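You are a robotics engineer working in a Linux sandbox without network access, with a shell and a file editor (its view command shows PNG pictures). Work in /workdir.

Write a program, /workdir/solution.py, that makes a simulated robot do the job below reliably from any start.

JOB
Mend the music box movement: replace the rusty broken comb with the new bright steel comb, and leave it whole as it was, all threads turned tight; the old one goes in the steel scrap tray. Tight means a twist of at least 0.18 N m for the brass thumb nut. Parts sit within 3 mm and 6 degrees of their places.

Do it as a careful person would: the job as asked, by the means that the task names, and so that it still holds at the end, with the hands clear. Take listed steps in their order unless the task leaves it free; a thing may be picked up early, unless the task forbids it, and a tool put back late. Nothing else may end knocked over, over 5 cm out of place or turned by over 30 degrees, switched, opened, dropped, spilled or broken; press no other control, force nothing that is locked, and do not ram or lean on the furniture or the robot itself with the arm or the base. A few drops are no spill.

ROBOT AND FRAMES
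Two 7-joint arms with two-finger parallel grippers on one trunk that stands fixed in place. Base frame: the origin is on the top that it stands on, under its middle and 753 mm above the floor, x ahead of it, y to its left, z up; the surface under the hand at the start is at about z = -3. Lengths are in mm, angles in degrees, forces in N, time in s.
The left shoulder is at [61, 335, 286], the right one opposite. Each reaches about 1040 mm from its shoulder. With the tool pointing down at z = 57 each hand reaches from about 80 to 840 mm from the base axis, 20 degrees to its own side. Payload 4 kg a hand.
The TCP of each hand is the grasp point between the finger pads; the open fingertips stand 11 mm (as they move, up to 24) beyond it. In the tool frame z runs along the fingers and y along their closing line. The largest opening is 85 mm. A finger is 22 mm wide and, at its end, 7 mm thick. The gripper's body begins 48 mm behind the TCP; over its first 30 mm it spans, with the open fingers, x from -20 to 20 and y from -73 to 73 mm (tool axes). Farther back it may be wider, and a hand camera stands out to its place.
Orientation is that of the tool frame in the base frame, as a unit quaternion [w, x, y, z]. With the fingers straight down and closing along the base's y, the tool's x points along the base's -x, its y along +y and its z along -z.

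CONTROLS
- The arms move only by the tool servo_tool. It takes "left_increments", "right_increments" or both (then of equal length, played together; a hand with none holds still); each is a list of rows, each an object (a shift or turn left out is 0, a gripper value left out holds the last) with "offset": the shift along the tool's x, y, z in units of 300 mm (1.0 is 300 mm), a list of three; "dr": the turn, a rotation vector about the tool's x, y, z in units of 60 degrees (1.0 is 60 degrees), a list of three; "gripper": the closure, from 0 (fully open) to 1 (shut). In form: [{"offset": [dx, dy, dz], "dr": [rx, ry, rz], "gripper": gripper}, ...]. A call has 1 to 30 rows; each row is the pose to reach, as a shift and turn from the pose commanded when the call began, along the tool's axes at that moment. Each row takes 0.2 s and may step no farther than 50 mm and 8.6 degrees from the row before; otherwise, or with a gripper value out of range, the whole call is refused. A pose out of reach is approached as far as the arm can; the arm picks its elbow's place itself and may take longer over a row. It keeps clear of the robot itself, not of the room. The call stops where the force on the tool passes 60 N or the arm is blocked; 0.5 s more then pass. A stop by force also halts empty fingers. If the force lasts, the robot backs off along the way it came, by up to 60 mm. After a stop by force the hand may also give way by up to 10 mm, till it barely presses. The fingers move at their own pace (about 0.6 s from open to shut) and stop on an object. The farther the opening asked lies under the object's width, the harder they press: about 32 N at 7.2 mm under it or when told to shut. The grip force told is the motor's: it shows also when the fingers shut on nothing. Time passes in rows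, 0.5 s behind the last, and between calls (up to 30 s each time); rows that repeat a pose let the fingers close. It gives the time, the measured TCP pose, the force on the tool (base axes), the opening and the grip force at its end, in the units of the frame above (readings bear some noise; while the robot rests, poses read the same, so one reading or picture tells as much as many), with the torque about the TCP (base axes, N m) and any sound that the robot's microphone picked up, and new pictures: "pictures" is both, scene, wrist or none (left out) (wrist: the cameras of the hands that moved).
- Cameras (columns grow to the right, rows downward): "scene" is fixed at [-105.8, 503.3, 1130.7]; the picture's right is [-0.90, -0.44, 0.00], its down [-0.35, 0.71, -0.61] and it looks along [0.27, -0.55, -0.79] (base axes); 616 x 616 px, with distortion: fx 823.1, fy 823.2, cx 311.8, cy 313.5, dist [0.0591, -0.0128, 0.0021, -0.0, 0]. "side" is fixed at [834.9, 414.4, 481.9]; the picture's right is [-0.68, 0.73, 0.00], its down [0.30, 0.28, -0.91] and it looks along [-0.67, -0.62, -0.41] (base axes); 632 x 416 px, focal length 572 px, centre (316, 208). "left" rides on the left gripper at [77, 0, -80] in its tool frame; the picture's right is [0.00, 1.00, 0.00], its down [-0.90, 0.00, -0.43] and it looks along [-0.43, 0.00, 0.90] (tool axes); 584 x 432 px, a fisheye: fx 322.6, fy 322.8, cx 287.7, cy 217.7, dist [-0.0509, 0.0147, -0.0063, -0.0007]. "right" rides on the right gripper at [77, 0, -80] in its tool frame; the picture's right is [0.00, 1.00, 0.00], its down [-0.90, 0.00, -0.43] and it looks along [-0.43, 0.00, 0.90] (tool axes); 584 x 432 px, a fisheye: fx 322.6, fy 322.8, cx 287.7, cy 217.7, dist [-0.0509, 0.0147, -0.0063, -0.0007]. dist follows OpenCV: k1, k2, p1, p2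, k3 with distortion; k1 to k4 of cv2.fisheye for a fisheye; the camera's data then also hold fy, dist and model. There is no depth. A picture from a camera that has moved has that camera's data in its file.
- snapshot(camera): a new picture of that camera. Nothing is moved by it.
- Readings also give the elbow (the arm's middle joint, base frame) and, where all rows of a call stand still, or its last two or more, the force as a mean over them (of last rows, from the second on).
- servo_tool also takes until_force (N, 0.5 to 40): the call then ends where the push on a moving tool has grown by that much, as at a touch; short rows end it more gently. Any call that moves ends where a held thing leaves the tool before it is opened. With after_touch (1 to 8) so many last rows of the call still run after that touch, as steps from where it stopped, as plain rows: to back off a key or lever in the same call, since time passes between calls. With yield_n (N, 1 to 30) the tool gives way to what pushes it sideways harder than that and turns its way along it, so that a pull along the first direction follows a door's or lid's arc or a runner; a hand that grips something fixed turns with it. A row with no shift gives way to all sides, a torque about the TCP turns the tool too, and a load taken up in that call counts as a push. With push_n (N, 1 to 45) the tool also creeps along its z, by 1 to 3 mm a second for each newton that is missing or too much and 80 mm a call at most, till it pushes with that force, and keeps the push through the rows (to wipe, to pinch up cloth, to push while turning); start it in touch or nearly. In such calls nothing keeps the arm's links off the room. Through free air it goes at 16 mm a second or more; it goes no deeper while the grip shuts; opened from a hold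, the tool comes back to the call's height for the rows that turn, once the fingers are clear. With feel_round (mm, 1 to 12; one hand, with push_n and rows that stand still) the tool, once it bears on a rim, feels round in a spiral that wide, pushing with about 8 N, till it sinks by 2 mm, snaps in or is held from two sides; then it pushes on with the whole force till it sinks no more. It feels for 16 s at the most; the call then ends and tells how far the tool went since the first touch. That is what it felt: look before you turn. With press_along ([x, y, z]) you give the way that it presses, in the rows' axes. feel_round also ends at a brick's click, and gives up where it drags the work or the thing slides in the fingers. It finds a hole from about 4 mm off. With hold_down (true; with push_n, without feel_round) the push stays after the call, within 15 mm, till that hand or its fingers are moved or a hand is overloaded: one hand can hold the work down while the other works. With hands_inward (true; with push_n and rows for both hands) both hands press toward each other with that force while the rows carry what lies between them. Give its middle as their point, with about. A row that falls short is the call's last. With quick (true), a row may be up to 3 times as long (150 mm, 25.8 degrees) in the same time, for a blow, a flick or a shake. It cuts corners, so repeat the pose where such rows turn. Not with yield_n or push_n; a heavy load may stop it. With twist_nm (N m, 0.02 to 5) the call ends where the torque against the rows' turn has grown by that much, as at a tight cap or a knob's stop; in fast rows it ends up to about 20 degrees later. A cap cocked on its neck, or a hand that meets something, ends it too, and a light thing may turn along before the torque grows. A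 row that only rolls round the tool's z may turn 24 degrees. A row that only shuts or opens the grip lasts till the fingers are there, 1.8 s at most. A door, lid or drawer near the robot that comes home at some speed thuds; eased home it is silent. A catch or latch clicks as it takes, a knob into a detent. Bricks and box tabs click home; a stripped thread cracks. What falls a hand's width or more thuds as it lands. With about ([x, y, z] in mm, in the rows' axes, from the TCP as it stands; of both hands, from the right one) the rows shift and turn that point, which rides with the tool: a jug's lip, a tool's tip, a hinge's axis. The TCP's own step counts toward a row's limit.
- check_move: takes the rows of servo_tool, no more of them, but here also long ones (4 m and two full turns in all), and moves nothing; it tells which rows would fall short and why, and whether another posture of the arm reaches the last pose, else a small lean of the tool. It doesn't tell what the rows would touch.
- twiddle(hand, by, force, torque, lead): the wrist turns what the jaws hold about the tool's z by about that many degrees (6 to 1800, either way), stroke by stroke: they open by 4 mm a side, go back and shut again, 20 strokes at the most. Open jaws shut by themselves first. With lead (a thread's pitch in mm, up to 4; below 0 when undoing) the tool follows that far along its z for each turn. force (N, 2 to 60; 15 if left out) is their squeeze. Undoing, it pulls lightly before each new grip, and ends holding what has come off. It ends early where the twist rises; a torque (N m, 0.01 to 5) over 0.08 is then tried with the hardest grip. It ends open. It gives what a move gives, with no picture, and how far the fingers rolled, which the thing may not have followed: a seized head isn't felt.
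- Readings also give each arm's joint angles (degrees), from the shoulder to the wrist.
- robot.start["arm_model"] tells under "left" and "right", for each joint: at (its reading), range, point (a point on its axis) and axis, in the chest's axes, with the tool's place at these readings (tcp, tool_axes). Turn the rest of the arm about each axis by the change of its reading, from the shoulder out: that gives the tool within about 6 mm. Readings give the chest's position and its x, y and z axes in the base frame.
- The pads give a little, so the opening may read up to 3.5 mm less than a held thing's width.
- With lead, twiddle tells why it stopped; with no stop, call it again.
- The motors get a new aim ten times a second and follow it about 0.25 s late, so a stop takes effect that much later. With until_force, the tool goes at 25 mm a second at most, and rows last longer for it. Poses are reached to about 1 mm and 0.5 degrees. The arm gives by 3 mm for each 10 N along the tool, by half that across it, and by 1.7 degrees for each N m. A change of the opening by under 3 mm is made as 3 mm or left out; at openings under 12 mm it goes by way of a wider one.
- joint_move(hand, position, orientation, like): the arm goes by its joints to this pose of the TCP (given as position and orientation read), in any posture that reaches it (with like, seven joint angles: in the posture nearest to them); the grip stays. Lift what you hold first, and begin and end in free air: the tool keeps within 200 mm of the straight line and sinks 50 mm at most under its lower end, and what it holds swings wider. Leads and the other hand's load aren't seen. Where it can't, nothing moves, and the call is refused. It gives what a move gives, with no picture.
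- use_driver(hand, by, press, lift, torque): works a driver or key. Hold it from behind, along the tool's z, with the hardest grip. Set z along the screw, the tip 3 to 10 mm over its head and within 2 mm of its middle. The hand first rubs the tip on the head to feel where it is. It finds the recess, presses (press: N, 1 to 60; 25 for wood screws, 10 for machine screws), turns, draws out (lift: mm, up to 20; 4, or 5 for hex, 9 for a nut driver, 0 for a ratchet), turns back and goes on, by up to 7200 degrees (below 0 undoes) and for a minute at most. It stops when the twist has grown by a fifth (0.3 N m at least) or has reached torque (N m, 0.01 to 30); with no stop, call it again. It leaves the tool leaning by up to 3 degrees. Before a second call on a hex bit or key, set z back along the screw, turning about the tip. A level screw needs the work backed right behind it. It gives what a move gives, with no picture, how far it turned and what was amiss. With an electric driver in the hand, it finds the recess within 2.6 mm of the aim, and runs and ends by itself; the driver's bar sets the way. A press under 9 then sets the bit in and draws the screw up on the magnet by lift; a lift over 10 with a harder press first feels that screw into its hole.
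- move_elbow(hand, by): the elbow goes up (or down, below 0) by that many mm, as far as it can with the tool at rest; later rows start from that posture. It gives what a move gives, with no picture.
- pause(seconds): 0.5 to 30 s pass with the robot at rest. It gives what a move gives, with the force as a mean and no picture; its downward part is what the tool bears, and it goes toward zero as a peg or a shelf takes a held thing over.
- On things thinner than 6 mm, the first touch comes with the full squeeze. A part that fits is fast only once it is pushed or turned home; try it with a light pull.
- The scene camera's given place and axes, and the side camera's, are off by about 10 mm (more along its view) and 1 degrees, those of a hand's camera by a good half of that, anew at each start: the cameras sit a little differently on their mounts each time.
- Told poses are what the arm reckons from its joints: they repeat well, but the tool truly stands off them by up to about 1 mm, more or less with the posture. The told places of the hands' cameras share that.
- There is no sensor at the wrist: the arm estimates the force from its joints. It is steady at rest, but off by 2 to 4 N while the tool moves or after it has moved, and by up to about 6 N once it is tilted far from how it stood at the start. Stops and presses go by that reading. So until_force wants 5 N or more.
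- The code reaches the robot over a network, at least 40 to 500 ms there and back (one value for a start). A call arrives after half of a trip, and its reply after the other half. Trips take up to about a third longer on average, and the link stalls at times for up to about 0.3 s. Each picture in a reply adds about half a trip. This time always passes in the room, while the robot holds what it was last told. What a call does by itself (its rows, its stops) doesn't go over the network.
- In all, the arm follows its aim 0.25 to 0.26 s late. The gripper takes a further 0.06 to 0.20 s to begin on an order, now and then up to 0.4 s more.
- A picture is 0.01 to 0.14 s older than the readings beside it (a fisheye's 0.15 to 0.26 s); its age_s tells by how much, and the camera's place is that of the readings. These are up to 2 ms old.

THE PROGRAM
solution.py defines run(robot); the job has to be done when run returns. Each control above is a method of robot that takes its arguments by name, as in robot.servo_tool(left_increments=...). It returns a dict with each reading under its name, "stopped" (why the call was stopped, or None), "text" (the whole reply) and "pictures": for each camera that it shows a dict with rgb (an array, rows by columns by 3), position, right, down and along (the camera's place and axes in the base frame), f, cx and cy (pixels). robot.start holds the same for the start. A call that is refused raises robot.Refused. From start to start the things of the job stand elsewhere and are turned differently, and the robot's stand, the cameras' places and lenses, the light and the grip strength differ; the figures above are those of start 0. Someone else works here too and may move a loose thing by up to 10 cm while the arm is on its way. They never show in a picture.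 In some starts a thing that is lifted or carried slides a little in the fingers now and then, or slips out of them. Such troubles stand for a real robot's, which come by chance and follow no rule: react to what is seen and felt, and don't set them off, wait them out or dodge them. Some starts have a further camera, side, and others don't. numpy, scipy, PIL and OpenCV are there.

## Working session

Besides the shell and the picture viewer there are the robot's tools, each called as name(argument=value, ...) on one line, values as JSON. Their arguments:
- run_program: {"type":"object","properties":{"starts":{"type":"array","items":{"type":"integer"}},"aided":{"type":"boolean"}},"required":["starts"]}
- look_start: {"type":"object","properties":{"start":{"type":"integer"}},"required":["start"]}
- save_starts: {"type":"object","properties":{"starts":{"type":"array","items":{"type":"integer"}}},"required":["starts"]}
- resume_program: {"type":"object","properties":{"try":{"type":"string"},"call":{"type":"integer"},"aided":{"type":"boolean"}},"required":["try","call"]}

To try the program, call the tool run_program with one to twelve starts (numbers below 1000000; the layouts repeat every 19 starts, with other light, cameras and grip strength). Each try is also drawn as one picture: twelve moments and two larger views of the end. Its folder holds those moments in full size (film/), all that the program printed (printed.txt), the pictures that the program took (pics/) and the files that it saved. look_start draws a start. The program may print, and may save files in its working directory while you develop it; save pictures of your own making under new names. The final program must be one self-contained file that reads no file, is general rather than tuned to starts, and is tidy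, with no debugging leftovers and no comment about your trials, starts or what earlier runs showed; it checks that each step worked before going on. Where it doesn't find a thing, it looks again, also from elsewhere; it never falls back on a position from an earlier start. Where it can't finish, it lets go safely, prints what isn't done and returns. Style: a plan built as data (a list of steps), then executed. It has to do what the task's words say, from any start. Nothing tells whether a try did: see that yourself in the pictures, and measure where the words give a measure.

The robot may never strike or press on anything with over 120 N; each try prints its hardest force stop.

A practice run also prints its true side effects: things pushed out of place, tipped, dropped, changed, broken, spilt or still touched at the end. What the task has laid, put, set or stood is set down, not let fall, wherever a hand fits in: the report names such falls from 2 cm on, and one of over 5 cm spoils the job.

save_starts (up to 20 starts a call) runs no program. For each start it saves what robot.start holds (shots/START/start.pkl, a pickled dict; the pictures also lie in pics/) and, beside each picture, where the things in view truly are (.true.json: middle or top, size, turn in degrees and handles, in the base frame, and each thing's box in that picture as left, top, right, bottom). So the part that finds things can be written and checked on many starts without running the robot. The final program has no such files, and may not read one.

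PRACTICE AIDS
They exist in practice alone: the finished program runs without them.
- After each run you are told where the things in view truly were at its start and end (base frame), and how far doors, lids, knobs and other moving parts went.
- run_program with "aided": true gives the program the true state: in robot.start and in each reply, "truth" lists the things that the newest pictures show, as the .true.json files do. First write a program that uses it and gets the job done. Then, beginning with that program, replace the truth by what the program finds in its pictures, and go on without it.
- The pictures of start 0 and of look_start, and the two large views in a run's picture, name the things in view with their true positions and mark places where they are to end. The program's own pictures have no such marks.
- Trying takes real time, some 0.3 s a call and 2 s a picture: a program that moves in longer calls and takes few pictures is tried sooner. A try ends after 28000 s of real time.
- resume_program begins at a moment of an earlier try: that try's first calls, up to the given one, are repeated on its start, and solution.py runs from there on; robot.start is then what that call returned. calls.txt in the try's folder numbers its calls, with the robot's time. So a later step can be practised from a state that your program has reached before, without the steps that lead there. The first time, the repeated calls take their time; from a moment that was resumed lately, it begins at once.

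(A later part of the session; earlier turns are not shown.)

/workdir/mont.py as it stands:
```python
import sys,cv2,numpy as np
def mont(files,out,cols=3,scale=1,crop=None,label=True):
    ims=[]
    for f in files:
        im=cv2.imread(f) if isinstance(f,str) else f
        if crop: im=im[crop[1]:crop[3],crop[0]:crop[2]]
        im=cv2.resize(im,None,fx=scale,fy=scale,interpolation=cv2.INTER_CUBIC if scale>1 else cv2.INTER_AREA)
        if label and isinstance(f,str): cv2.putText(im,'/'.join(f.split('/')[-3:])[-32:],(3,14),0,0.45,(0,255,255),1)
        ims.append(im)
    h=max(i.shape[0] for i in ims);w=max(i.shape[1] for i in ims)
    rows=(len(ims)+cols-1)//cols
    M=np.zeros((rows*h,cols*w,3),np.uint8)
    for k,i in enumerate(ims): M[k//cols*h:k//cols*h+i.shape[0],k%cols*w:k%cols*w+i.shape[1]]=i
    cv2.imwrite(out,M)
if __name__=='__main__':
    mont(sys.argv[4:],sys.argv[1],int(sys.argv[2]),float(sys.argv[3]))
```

View /workdir/v/m.png

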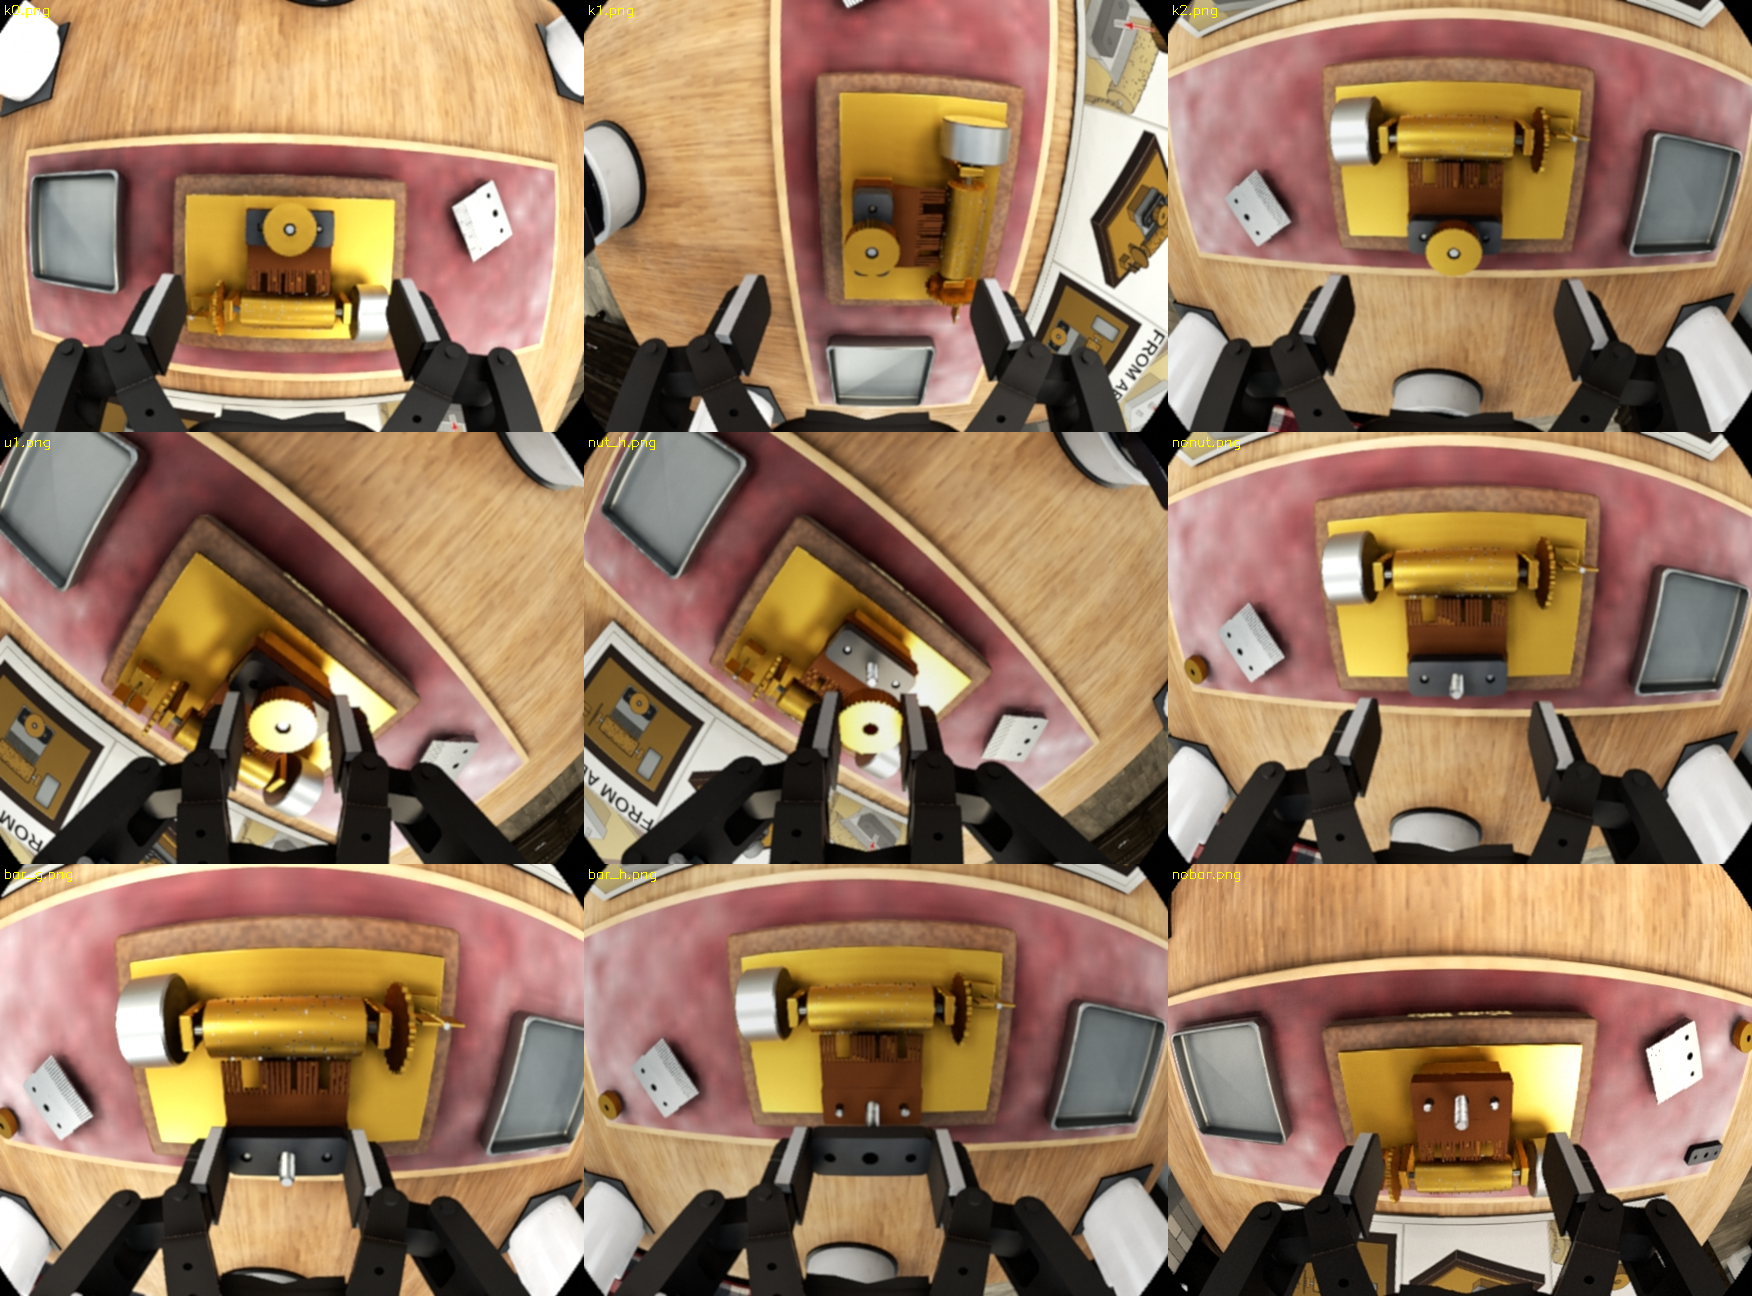

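run_program(starts=[0,1,4,6,9,11,14,16], aided=true)

```text
start 0: the program ran to its end; ended at 421 s after 251 calls; force stops 2, the hardest at 75 N; side effects: none; picture: runs/011_start0/film.png
truly, at the start (base frame, mm): music box movement middle [262.0, -36.0, 42.0], turned -100.0 degrees; bright steel comb middle [273.0, 111.0, 10.0], turned 93.0 degrees; black clamp bar middle [233.0, -30.0, 60.0], turned -100.0 degrees; brass thumb nut middle [233.0, -30.0, 72.0], turned -100.0 degrees; rusty broken comb middle [246.0, -33.0, 50.0], turned -100.0 degrees; steel scrap tray top [209.0, -219.0, 9.0], turned -100.0 degrees; blue model chapel middle [607.0, -377.0, 79.0], turned 80.0 degrees; yellow model bakery middle [626.0, -265.0, 67.0], turned 80.0 degrees; music box movement leaflet middle [468.0, -122.0, 130.0], turned -100.0 degrees; red model lodge middle [683.0, 54.0, 69.0], turned 80.0 degrees; green model mill middle [703.0, 165.0, 72.0], turned 80.0 degrees; red project board middle [262.0, -36.0, 1.0], turned -100.0 degrees; white plug middle [695.0, -439.0, 12.0], turned 80.0 degrees; white plug middle [716.0, -324.0, 12.0], turned 80.0 degrees; black light hub middle [655.0, -106.0, 31.0], turned 80.0 degrees; white plug middle [726.0, -266.0, 12.0], turned 80.0 degrees
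truly, at the end (base frame, mm): music box movement middle [251.0, -38.0, 42.0], turned -112.0 degrees; bright steel comb middle [236.0, -32.0, 50.0], turned -111.0 degrees; black clamp bar middle [223.0, -27.0, 60.0], turned -111.0 degrees; brass thumb nut middle [223.0, -27.0, 72.0], turned -136.0 degrees; rusty broken comb middle [209.0, -219.0, 14.0], turned -99.0 degrees; steel scrap tray top [209.0, -219.0, 9.0], turned -100.0 degrees; red project board middle [262.0, -35.0, 1.0], turned -100.0 degrees; steel scrap tray middle [209.0, -219.0, 14.0], turned -100.0 degrees; music box movement leaflet middle [468.0, -122.0, 130.0], turned -100.0 degrees; black light hub middle [655.0, -106.0, 31.0], turned 80.0 degrees

start 1: the program ran to its end; ended at 479 s after 255 calls; force stops 0; side effects: none; picture: runs/011_start1/film.png
truly, at the start (base frame, mm): music box movement middle [261.0, -45.0, 42.0], turned -97.0 degrees; bright steel comb middle [191.0, 127.0, 10.0], turned 104.0 degrees; black clamp bar middle [231.0, -42.0, 60.0], turned -97.0 degrees; brass thumb nut middle [231.0, -42.0, 72.0], turned -97.0 degrees; rusty broken comb middle [245.0, -43.0, 50.0], turned -97.0 degrees; steel scrap tray top [219.0, -232.0, 9.0], turned -97.0 degrees; yellow model bakery middle [633.0, -262.0, 66.0], turned 82.0 degrees; music box movement leaflet middle [482.0, -87.0, 129.0], turned -97.0 degrees; blue model chapel middle [618.0, -374.0, 78.0], turned 82.0 degrees; black light hub middle [655.0, -101.0, 31.0], turned 82.0 degrees; steel scrap tray middle [219.0, -232.0, 14.0], turned -97.0 degrees; red project board middle [261.0, -45.0, 1.0], turned -97.0 degrees; brown project board middle [760.0, -116.0, 16.0], turned 82.0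 degrees; green model mill middle [692.0, 171.0, 71.0], turned 82.0 degrees
truly, at the end (base frame, mm): music box movement middle [257.0, -50.0, 42.0], turned -110.0 degrees; bright steel comb middle [242.0, -44.0, 50.0], turned -110.0 degrees; black clamp bar middle [229.0, -40.0, 60.0], turned -110.0 degrees; brass thumb nut middle [228.0, -39.0, 72.0], turned 21.0 degrees; rusty broken comb middle [218.0, -231.0, 14.0], turned -96.0 degrees; steel scrap tray top [219.0, -231.0, 9.0], turned -97.0 degrees; red project board middle [261.0, -45.0, 1.0], turned -97.0 degrees; steel scrap tray middle [219.0, -231.0, 14.0], turned -97.0 degrees; music box movement leaflet middle [482.0, -87.0, 129.0], turned -97.0 degrees; cabin roof middle [182.0, -306.0, -170.0], turned 172.0 degrees; black light hub middle [655.0, -101.0, 31.0], turned 82.0 degrees; grey project board middle [402.0, -281.0, -195.0], turned 172.0 degrees

start 4: the program ran to its end; ended at 464 s after 247 calls; force stops 1, the hardest at 70 N; side effects: none; picture: runs/011_start4/film.png
truly, at the start (base frame, mm): music box movement middle [267.0, -51.0, 40.0], turned -100.0 degrees; bright steel comb middle [218.0, 176.0, 8.0], turned -34.0 degrees; black clamp bar middle [237.0, -46.0, 58.0], turned -100.0 degrees; brass thumb nut middle [237.0, -46.0, 70.0], turned -100.0 degrees; rusty broken comb middle [251.0, -48.0, 48.0], turned -100.0 degrees; steel scrap tray top [215.0, -235.0, 7.0], turned -100.0 degrees; music box movement leaflet middle [464.0, -167.0, 127.0], turned -99.0 degrees; yellow model bakery middle [632.0, -279.0, 64.0], turned 80.0 degrees; blue model chapel middle [613.0, -390.0, 76.0], turned 80.0 degrees; red model lodge middle [687.0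, 41.0, 67.0], turned 80.0 degrees; green model mill middle [707.0, 152.0, 69.0], turned 80.0 degrees; black light hub middle [660.0, -119.0, 29.0], turned 80.0 degrees; red project board middle [267.0, -51.0, -1.0], turned -100.0 degrees; steel scrap tray middle [215.0, -235.0, 12.0], turned -100.0 degrees; white plug middle [752.0, -165.0, 10.0], turned 80.0 degrees; brown project board middle [764.0, -137.0, 14.0], turned 80.0 degrees
truly, at the end (base frame, mm): music box movement middle [263.0, -58.0, 40.0], turned -116.0 degrees; bright steel comb middle [248.0, -52.0, 48.0], turned -115.0 degrees; black clamp bar middle [249.0, 70.0, 12.0], turned -93.0 degrees; brass thumb nut middle [236.0, -45.0, 70.0], turned 39.0 degrees; rusty broken comb middle [215.0, -235.0, 12.0], turned -99.0 degrees; steel scrap tray top [215.0, -235.0, 7.0], turned -100.0 degrees; red project board middle [267.0, -51.0, -1.0], turned -100.0 degrees; steel scrap tray middle [215.0, -235.0, 12.0], turned -100.0 degrees; music box movement leaflet middle [464.0, -167.0, 127.0], turned -99.0 degrees; black light hub middle [660.0, -119.0, 29.0], turned 80.0 degrees; grey project board middle [401.0, -289.0, -197.0], turned 170.0 degrees

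start 6: the program ran to its end; ended at 436 s after 255 calls; force stops 0; side effects: none; picture: runs/011_start6/film.png
truly, at the start (base frame, mm): music box movement middle [240.0, 6.0, 40.0], turned -85.0 degrees; bright steel comb middle [164.0, 227.0, 8.0], turned 146.0 degrees; black clamp bar middle [211.0, 4.0, 58.0], turned -85.0 degrees; brass thumb nut middle [210.0, 4.0, 70.0], turned -85.0 degrees; rusty broken comb middle [224.0, 5.0, 48.0], turned -85.0 degrees; steel scrap tray top [236.0, -185.0, 7.0], turned -85.0 degrees; music box movement leaflet middle [458.0, 25.0, 127.0], turned -85.0 degrees; yellow model bakery middle [652.0, -122.0, 64.0], turned 95.0 degrees; green model mill middle [615.0, 314.0, 69.0], turned 95.0 degrees; blue model chapel middle [661.0, -234.0, 76.0], turned 95.0 degrees; steel scrap tray middle [236.0, -185.0, 12.0], turned -85.0 degrees; red project board middle [240.0, 6.0, -1.0], turned -85.0 degrees; black light hub middle [638.0, 40.0, 29.0], turned 95.0 degrees
truly, at the end (base frame, mm): music box movement middle [241.0, 12.0, 40.0], turned -84.0 degrees; bright steel comb middle [225.0, 10.0, 48.0], turned -84.0 degrees; black clamp bar middle [223.0, -186.0, 22.0], turned -84.0 degrees; brass thumb nut middle [153.0, -31.0, 10.0], turned 33.0 degrees; rusty broken comb middle [237.0, -185.0, 12.0], turned -84.0 degrees; steel scrap tray top [236.0, -185.0, 7.0], turned -85.0 degrees; red project board middle [240.0, 6.0, -1.0], turned -85.0 degrees; steel scrap tray middle [236.0, -185.0, 12.0], turned -85.0 degrees; music box movement leaflet middle [458.0, 25.0, 127.0], turned -85.0 degrees; black light hub middle [638.0, 40.0, 29.0], turned 95.0 degrees

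start 9: the program ran to its end; ended at 419 s after 256 calls; force stops 0; side effects: none; picture: runs/011_start9/film.png
truly, at the start (base frame, mm): music box movement middle [299.0, 17.0, 38.0], turned -86.0 degrees; bright steel comb middle [281.0, 180.0, 6.0], turned 165.0 degrees; black clamp bar middle [269.0, 15.0, 56.0], turned -86.0 degrees; brass thumb nut middle [269.0, 15.0, 68.0], turned -86.0 degrees; rusty broken comb middle [283.0, 16.0, 46.0], turned -86.0 degrees; steel scrap tray top [292.0, -174.0, 5.0], turned -86.0 degrees; music box movement leaflet middle [520.0, -3.0, 126.0], turned -88.0 degrees; red model lodge middle [686.0, 206.0, 65.0], turned 94.0 degrees; red project board middle [299.0, 17.0, -3.0], turned -86.0 degrees; steel scrap tray middle [292.0, -174.0, 10.0], turned -86.0 degrees; green model mill middle [678.0, 319.0, 68.0], turned 94.0 degrees; black light hub middle [697.0, 44.0, 27.0], turned 94.0 degrees; yellow model bakery middle [708.0, -117.0, 63.0], turned 94.0 degrees; blue model chapel middle [715.0, -230.0, 75.0], turned 94.0 degrees
truly, at the end (base frame, mm): music box movement middle [297.0, 13.0, 38.0], turned -98.0 degrees; bright steel comb middle [281.0, 15.0, 46.0], turned -98.0 degrees; black clamp bar middle [268.0, 17.0, 56.0], turned -98.0 degrees; brass thumb nut middle [268.0, 17.0, 68.0], turned 27.0 degrees; rusty broken comb middle [293.0, -173.0, 10.0], turned -86.0 degrees; steel scrap tray top [292.0, -173.0, 5.0], turned -86.0 degrees; red project board middle [299.0, 18.0, -3.0], turned -86.0 degrees; steel scrap tray middle [292.0, -173.0, 10.0], turned -86.0 degrees; music box movement leaflet middle [520.0, -3.0, 126.0], turned -88.0 degrees; black light hub middle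 [697.0, 44.0, 27.0], turned 94.0 degrees

start 11: the program ran to its end; ended at 437 s after 241 calls; force stops 0; side effects: none; picture: runs/011_start11/film.png
truly, at the start (base frame, mm): music box movement middle [232.0, -17.0, 36.0], turned -103.0 degrees; bright steel comb middle [271.0, 154.0, 5.0], turned -121.0 degrees; black clamp bar middle [203.0, -11.0, 55.0], turned -103.0 degrees; brass thumb nut middle [203.0, -11.0, 67.0], turned -103.0 degrees; rusty broken comb middle [216.0, -14.0, 45.0], turned -103.0 degrees; steel scrap tray top [170.0, -198.0, 3.0], turned -103.0 degrees; yellow model bakery middle [585.0, -264.0, 61.0], turned 77.0 degrees; blue model chapel middle [560.0, -374.0, 73.0], turned 77.0 degrees; white plug middle [671.0, -328.0, 6.0], turned 77.0 degrees; white plug middle [684.0, -270.0, 6.0], turned 77.0 degrees; white plug middle [645.0, -441.0, 6.0], turned 77.0 degrees; black light hub middle [621.0, -106.0, 25.0], turned 77.0 degrees; music box movement leaflet middle [453.0, -57.0, 124.0], turned -103.0 degrees; white plug middle [710.0, -157.0, 6.0], turned 77.0 degrees; white lead middle [757.0, -407.0, 2.0]; brown project board middle [724.0, -130.0, 10.0], turned 77.0 degrees
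truly, at the end (base frame, mm): music box movement middle [230.0, -20.0, 36.0], turned -113.0 degrees; bright steel comb middle [215.0, -14.0, 45.0], turned -114.0 degrees; black clamp bar middle [203.0, -9.0, 55.0], turned -114.0 degrees; brass thumb nut middle [203.0, -9.0, 67.0], turned 6.0 degrees; rusty broken comb middle [171.0, -198.0, 9.0], turned -103.0 degrees; steel scrap tray top [170.0, -198.0, 3.0], turned -103.0 degrees; red project board middle [232.0, -17.0, -5.0], turned -103.0 degrees; steel scrap tray middle [170.0, -198.0, 8.0], turned -103.0 degrees; music box movement leaflet middle [453.0, -57.0, 124.0], turned -103.0 degrees; black light hub middle [621.0, -106.0, 25.0], turned 77.0 degrees

start 14: the program ran to its end; ended at 428 s after 250 calls; force stops 0; side effects: none; picture: runs/011_start14/film.png
truly, at the start (base frame, mm): music box movement middle [291.0, 25.0, 38.0], turned -90.0 degrees; bright steel comb middle [194.0, 222.0, 7.0], turned 113.0 degrees; black clamp bar middle [261.0, 25.0, 57.0], turned -90.0 degrees; brass thumb nut middle [261.0, 25.0, 69.0], turned -90.0 degrees; rusty broken comb middle [275.0, 25.0, 47.0], turned -90.0 degrees; steel scrap tray top [273.0, -165.0, 5.0], turned -90.0 degrees; music box movement leaflet middle [510.0, 57.0, 126.0], turned -91.0 degrees; steel scrap tray middle [273.0, -165.0, 10.0], turned -90.0 degrees; yellow model bakery middle [691.0, -134.0, 63.0], turned 90.0 degrees; red project board middle [291.0, 25.0, -3.0], turned -90.0 degrees; blue model chapel middle [692.0, -247.0, 75.0], turned 90.0 degrees; black light hub middle [690.0, 28.0, 27.0], turned 90.0 degrees; green model mill middle [688.0, 303.0, 68.0], turned 90.0 degrees
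truly, at the end (base frame, mm): music box movement middle [285.0, 21.0, 38.0], turned -99.0 degrees; bright steel comb middle [269.0, 24.0, 47.0], turned -99.0 degrees; black clamp bar middle [255.0, 27.0, 57.0], turned -100.0 degrees; brass thumb nut middle [255.0, 26.0, 69.0], turned 43.0 degrees; rusty broken comb middle [271.0, -165.0, 11.0], turned -89.0 degrees; steel scrap tray top [273.0, -165.0, 5.0], turned -90.0 degrees; red project board middle [291.0, 25.0, -3.0], turned -90.0 degrees; steel scrap tray middle [273.0, -165.0, 10.0], turned -90.0 degrees; music box movement leaflet middle [510.0, 57.0, 126.0], turned -91.0 degrees; black light hub middle [690.0, 28.0, 27.0], turned 90.0 degrees

start 16: the program ran to its end; ended at 421 s after 250 calls; force stops 0; side effects: none; picture: runs/011_start16/film.png
truly, at the start (base frame, mm): music box movement middle [249.0, -21.0, 44.0], turned -102.0 degrees; bright steel comb middle [257.0, 182.0, 13.0], turned -108.0 degrees; black clamp bar middle [220.0, -15.0, 63.0], turned -102.0 degrees; brass thumb nut middle [220.0, -15.0, 75.0], turned -102.0 degrees; rusty broken comb middle [233.0, -18.0, 53.0], turned -102.0 degrees; steel scrap tray top [189.0, -202.0, 11.0], turned -102.0 degrees; yellow model bakery middle [604.0, -264.0, 69.0], turned 78.0 degrees; music box movement leaflet middle [461.0, -73.0, 132.0], turned -102.0 degrees; blue model chapel middle [580.0, -375.0, 81.0], turned 78.0 degrees; red model lodge middle [673.0, 52.0, 72.0], turned 78.0 degrees; green model mill middle [697.0, 163.0, 74.0], turned 78.0 degrees; black light hub middle [639.0, -106.0, 33.0], turned 78.0 degrees; white plug middle [691.0, -327.0, 14.0], turned 78.0 degrees; white plug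 middle [704.0, -269.0, 14.0], turned 78.0 degrees; red project board middle [249.0, -21.0, 3.0], turned -102.0 degrees; white plug middle [667.0, -440.0, 14.0], turned 78.0 degrees
truly, at the end (base frame, mm): music box movement middle [244.0, -28.0, 44.0], turned -110.0 degrees; bright steel comb middle [229.0, -22.0, 53.0], turned -110.0 degrees; black clamp bar middle [216.0, -18.0, 63.0], turned -111.0 degrees; brass thumb nut middle [216.0, -17.0, 75.0], turned 15.0 degrees; rusty broken comb middle [191.0, -203.0, 17.0], turned -102.0 degrees; steel scrap tray top [189.0, -202.0, 11.0], turned -102.0 degrees; red project board middle [249.0, -21.0, 3.0], turned -102.0 degrees; steel scrap tray middle [189.0, -202.0, 16.0], turned -102.0 degrees; music box movement leaflet middle [461.0, -73.0, 132.0], turned -102.0 degrees; turned pillar middle [167.0, 200.0, -130.0], turned 168.0 degrees; red pyramid candle middle [243.0, 196.0, -158.0], turned 168.0 degrees; green peg fir middle [304.0, 175.0, -166.0], turned 168.0 degrees; pyramid shaft middle [179.0, 258.0, -123.0], turned 168.0 degrees; red pyramid candle middle [253.0, 242.0, -158.0], turned 168.0 degrees; blue project board middle [447.0, 77.0, -191.0], turned 168.0 degrees; black light hub middle [639.0, -106.0, 33.0], turned 78.0 degrees
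```

```bash
cd /workdir/runs/010_start2; python3 ../../mont.py ../../v/m.png 3 1 old_h.png old_d.png e0.png e3.png new_p.png new_h3.png new_s.png bar_p.png nut_p.png
```

```text
(no output)
```

View /workdir/v/m.png

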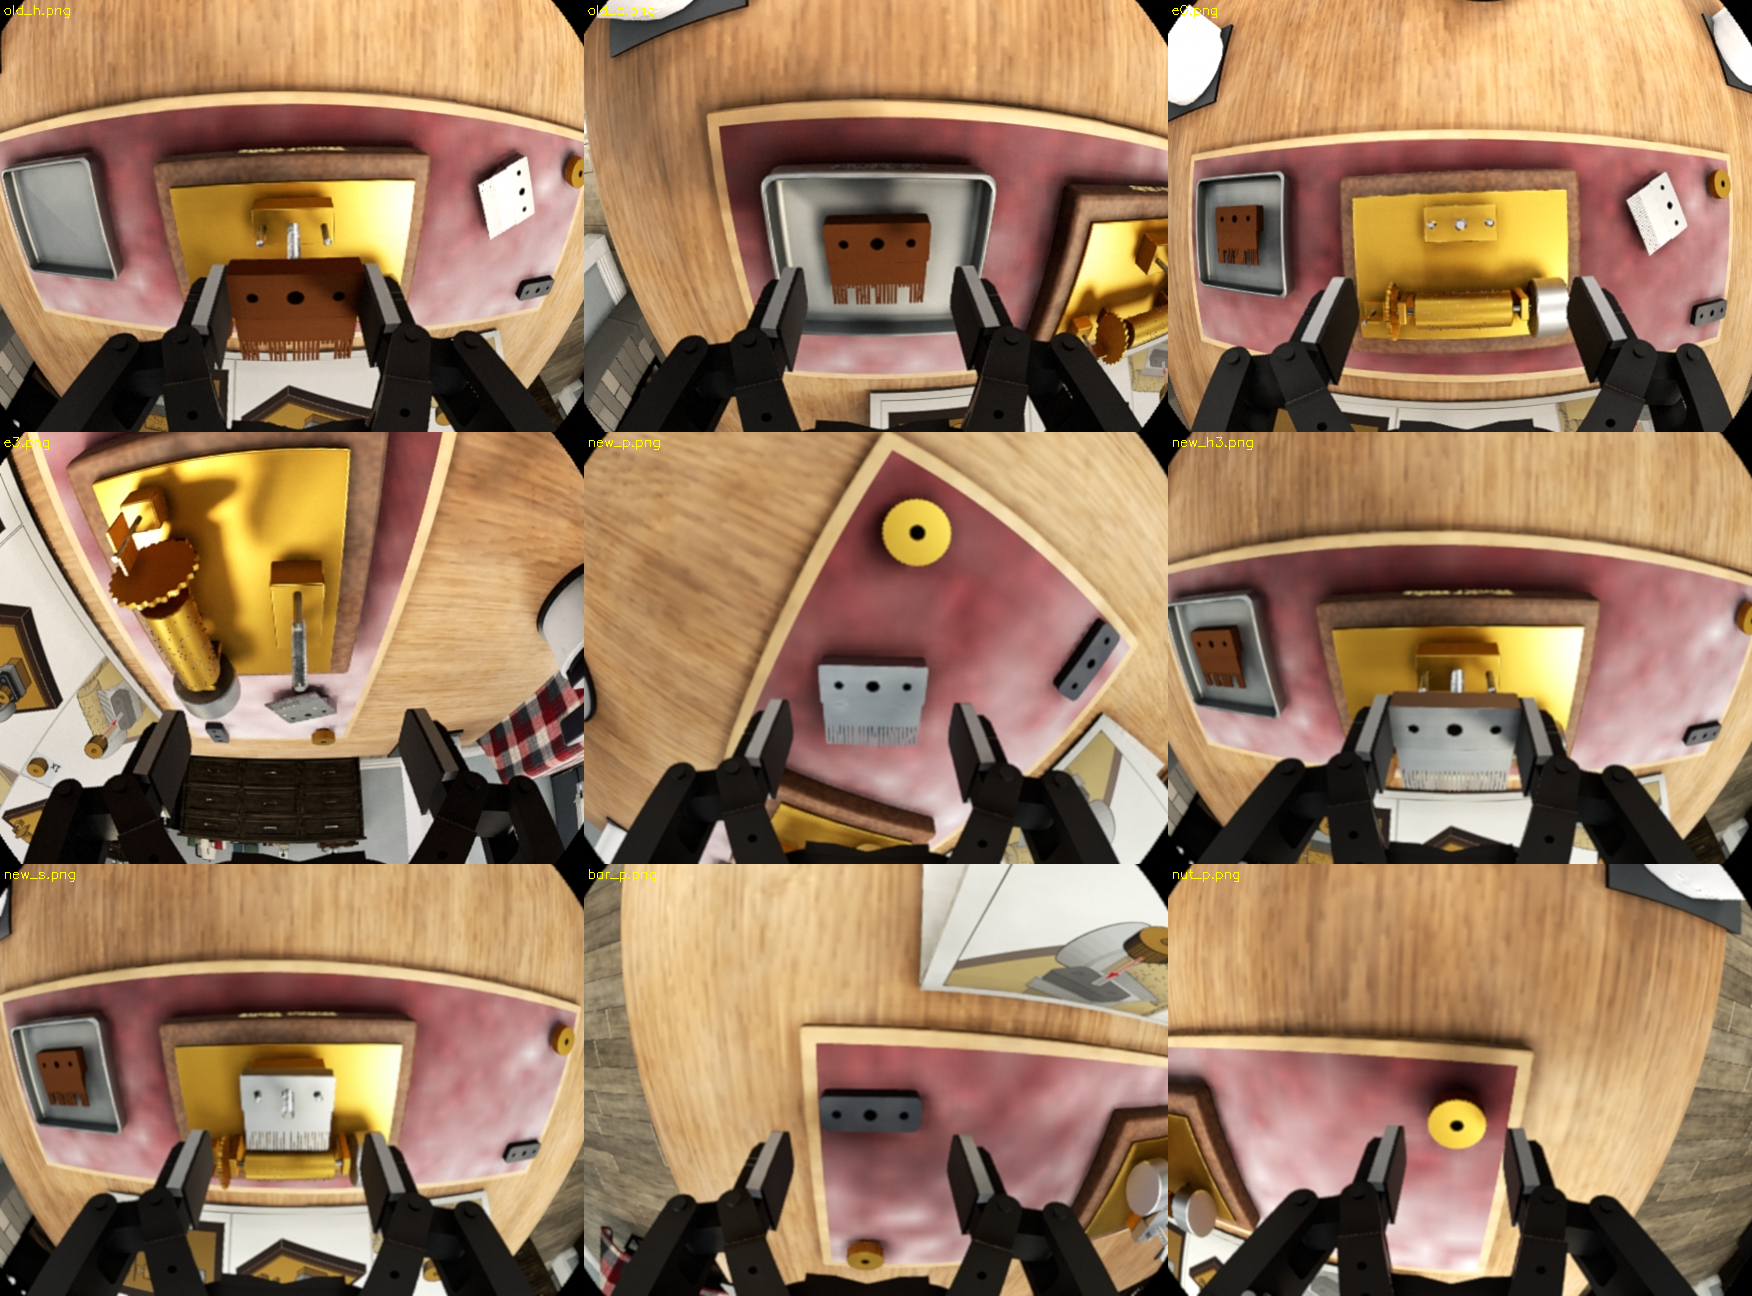

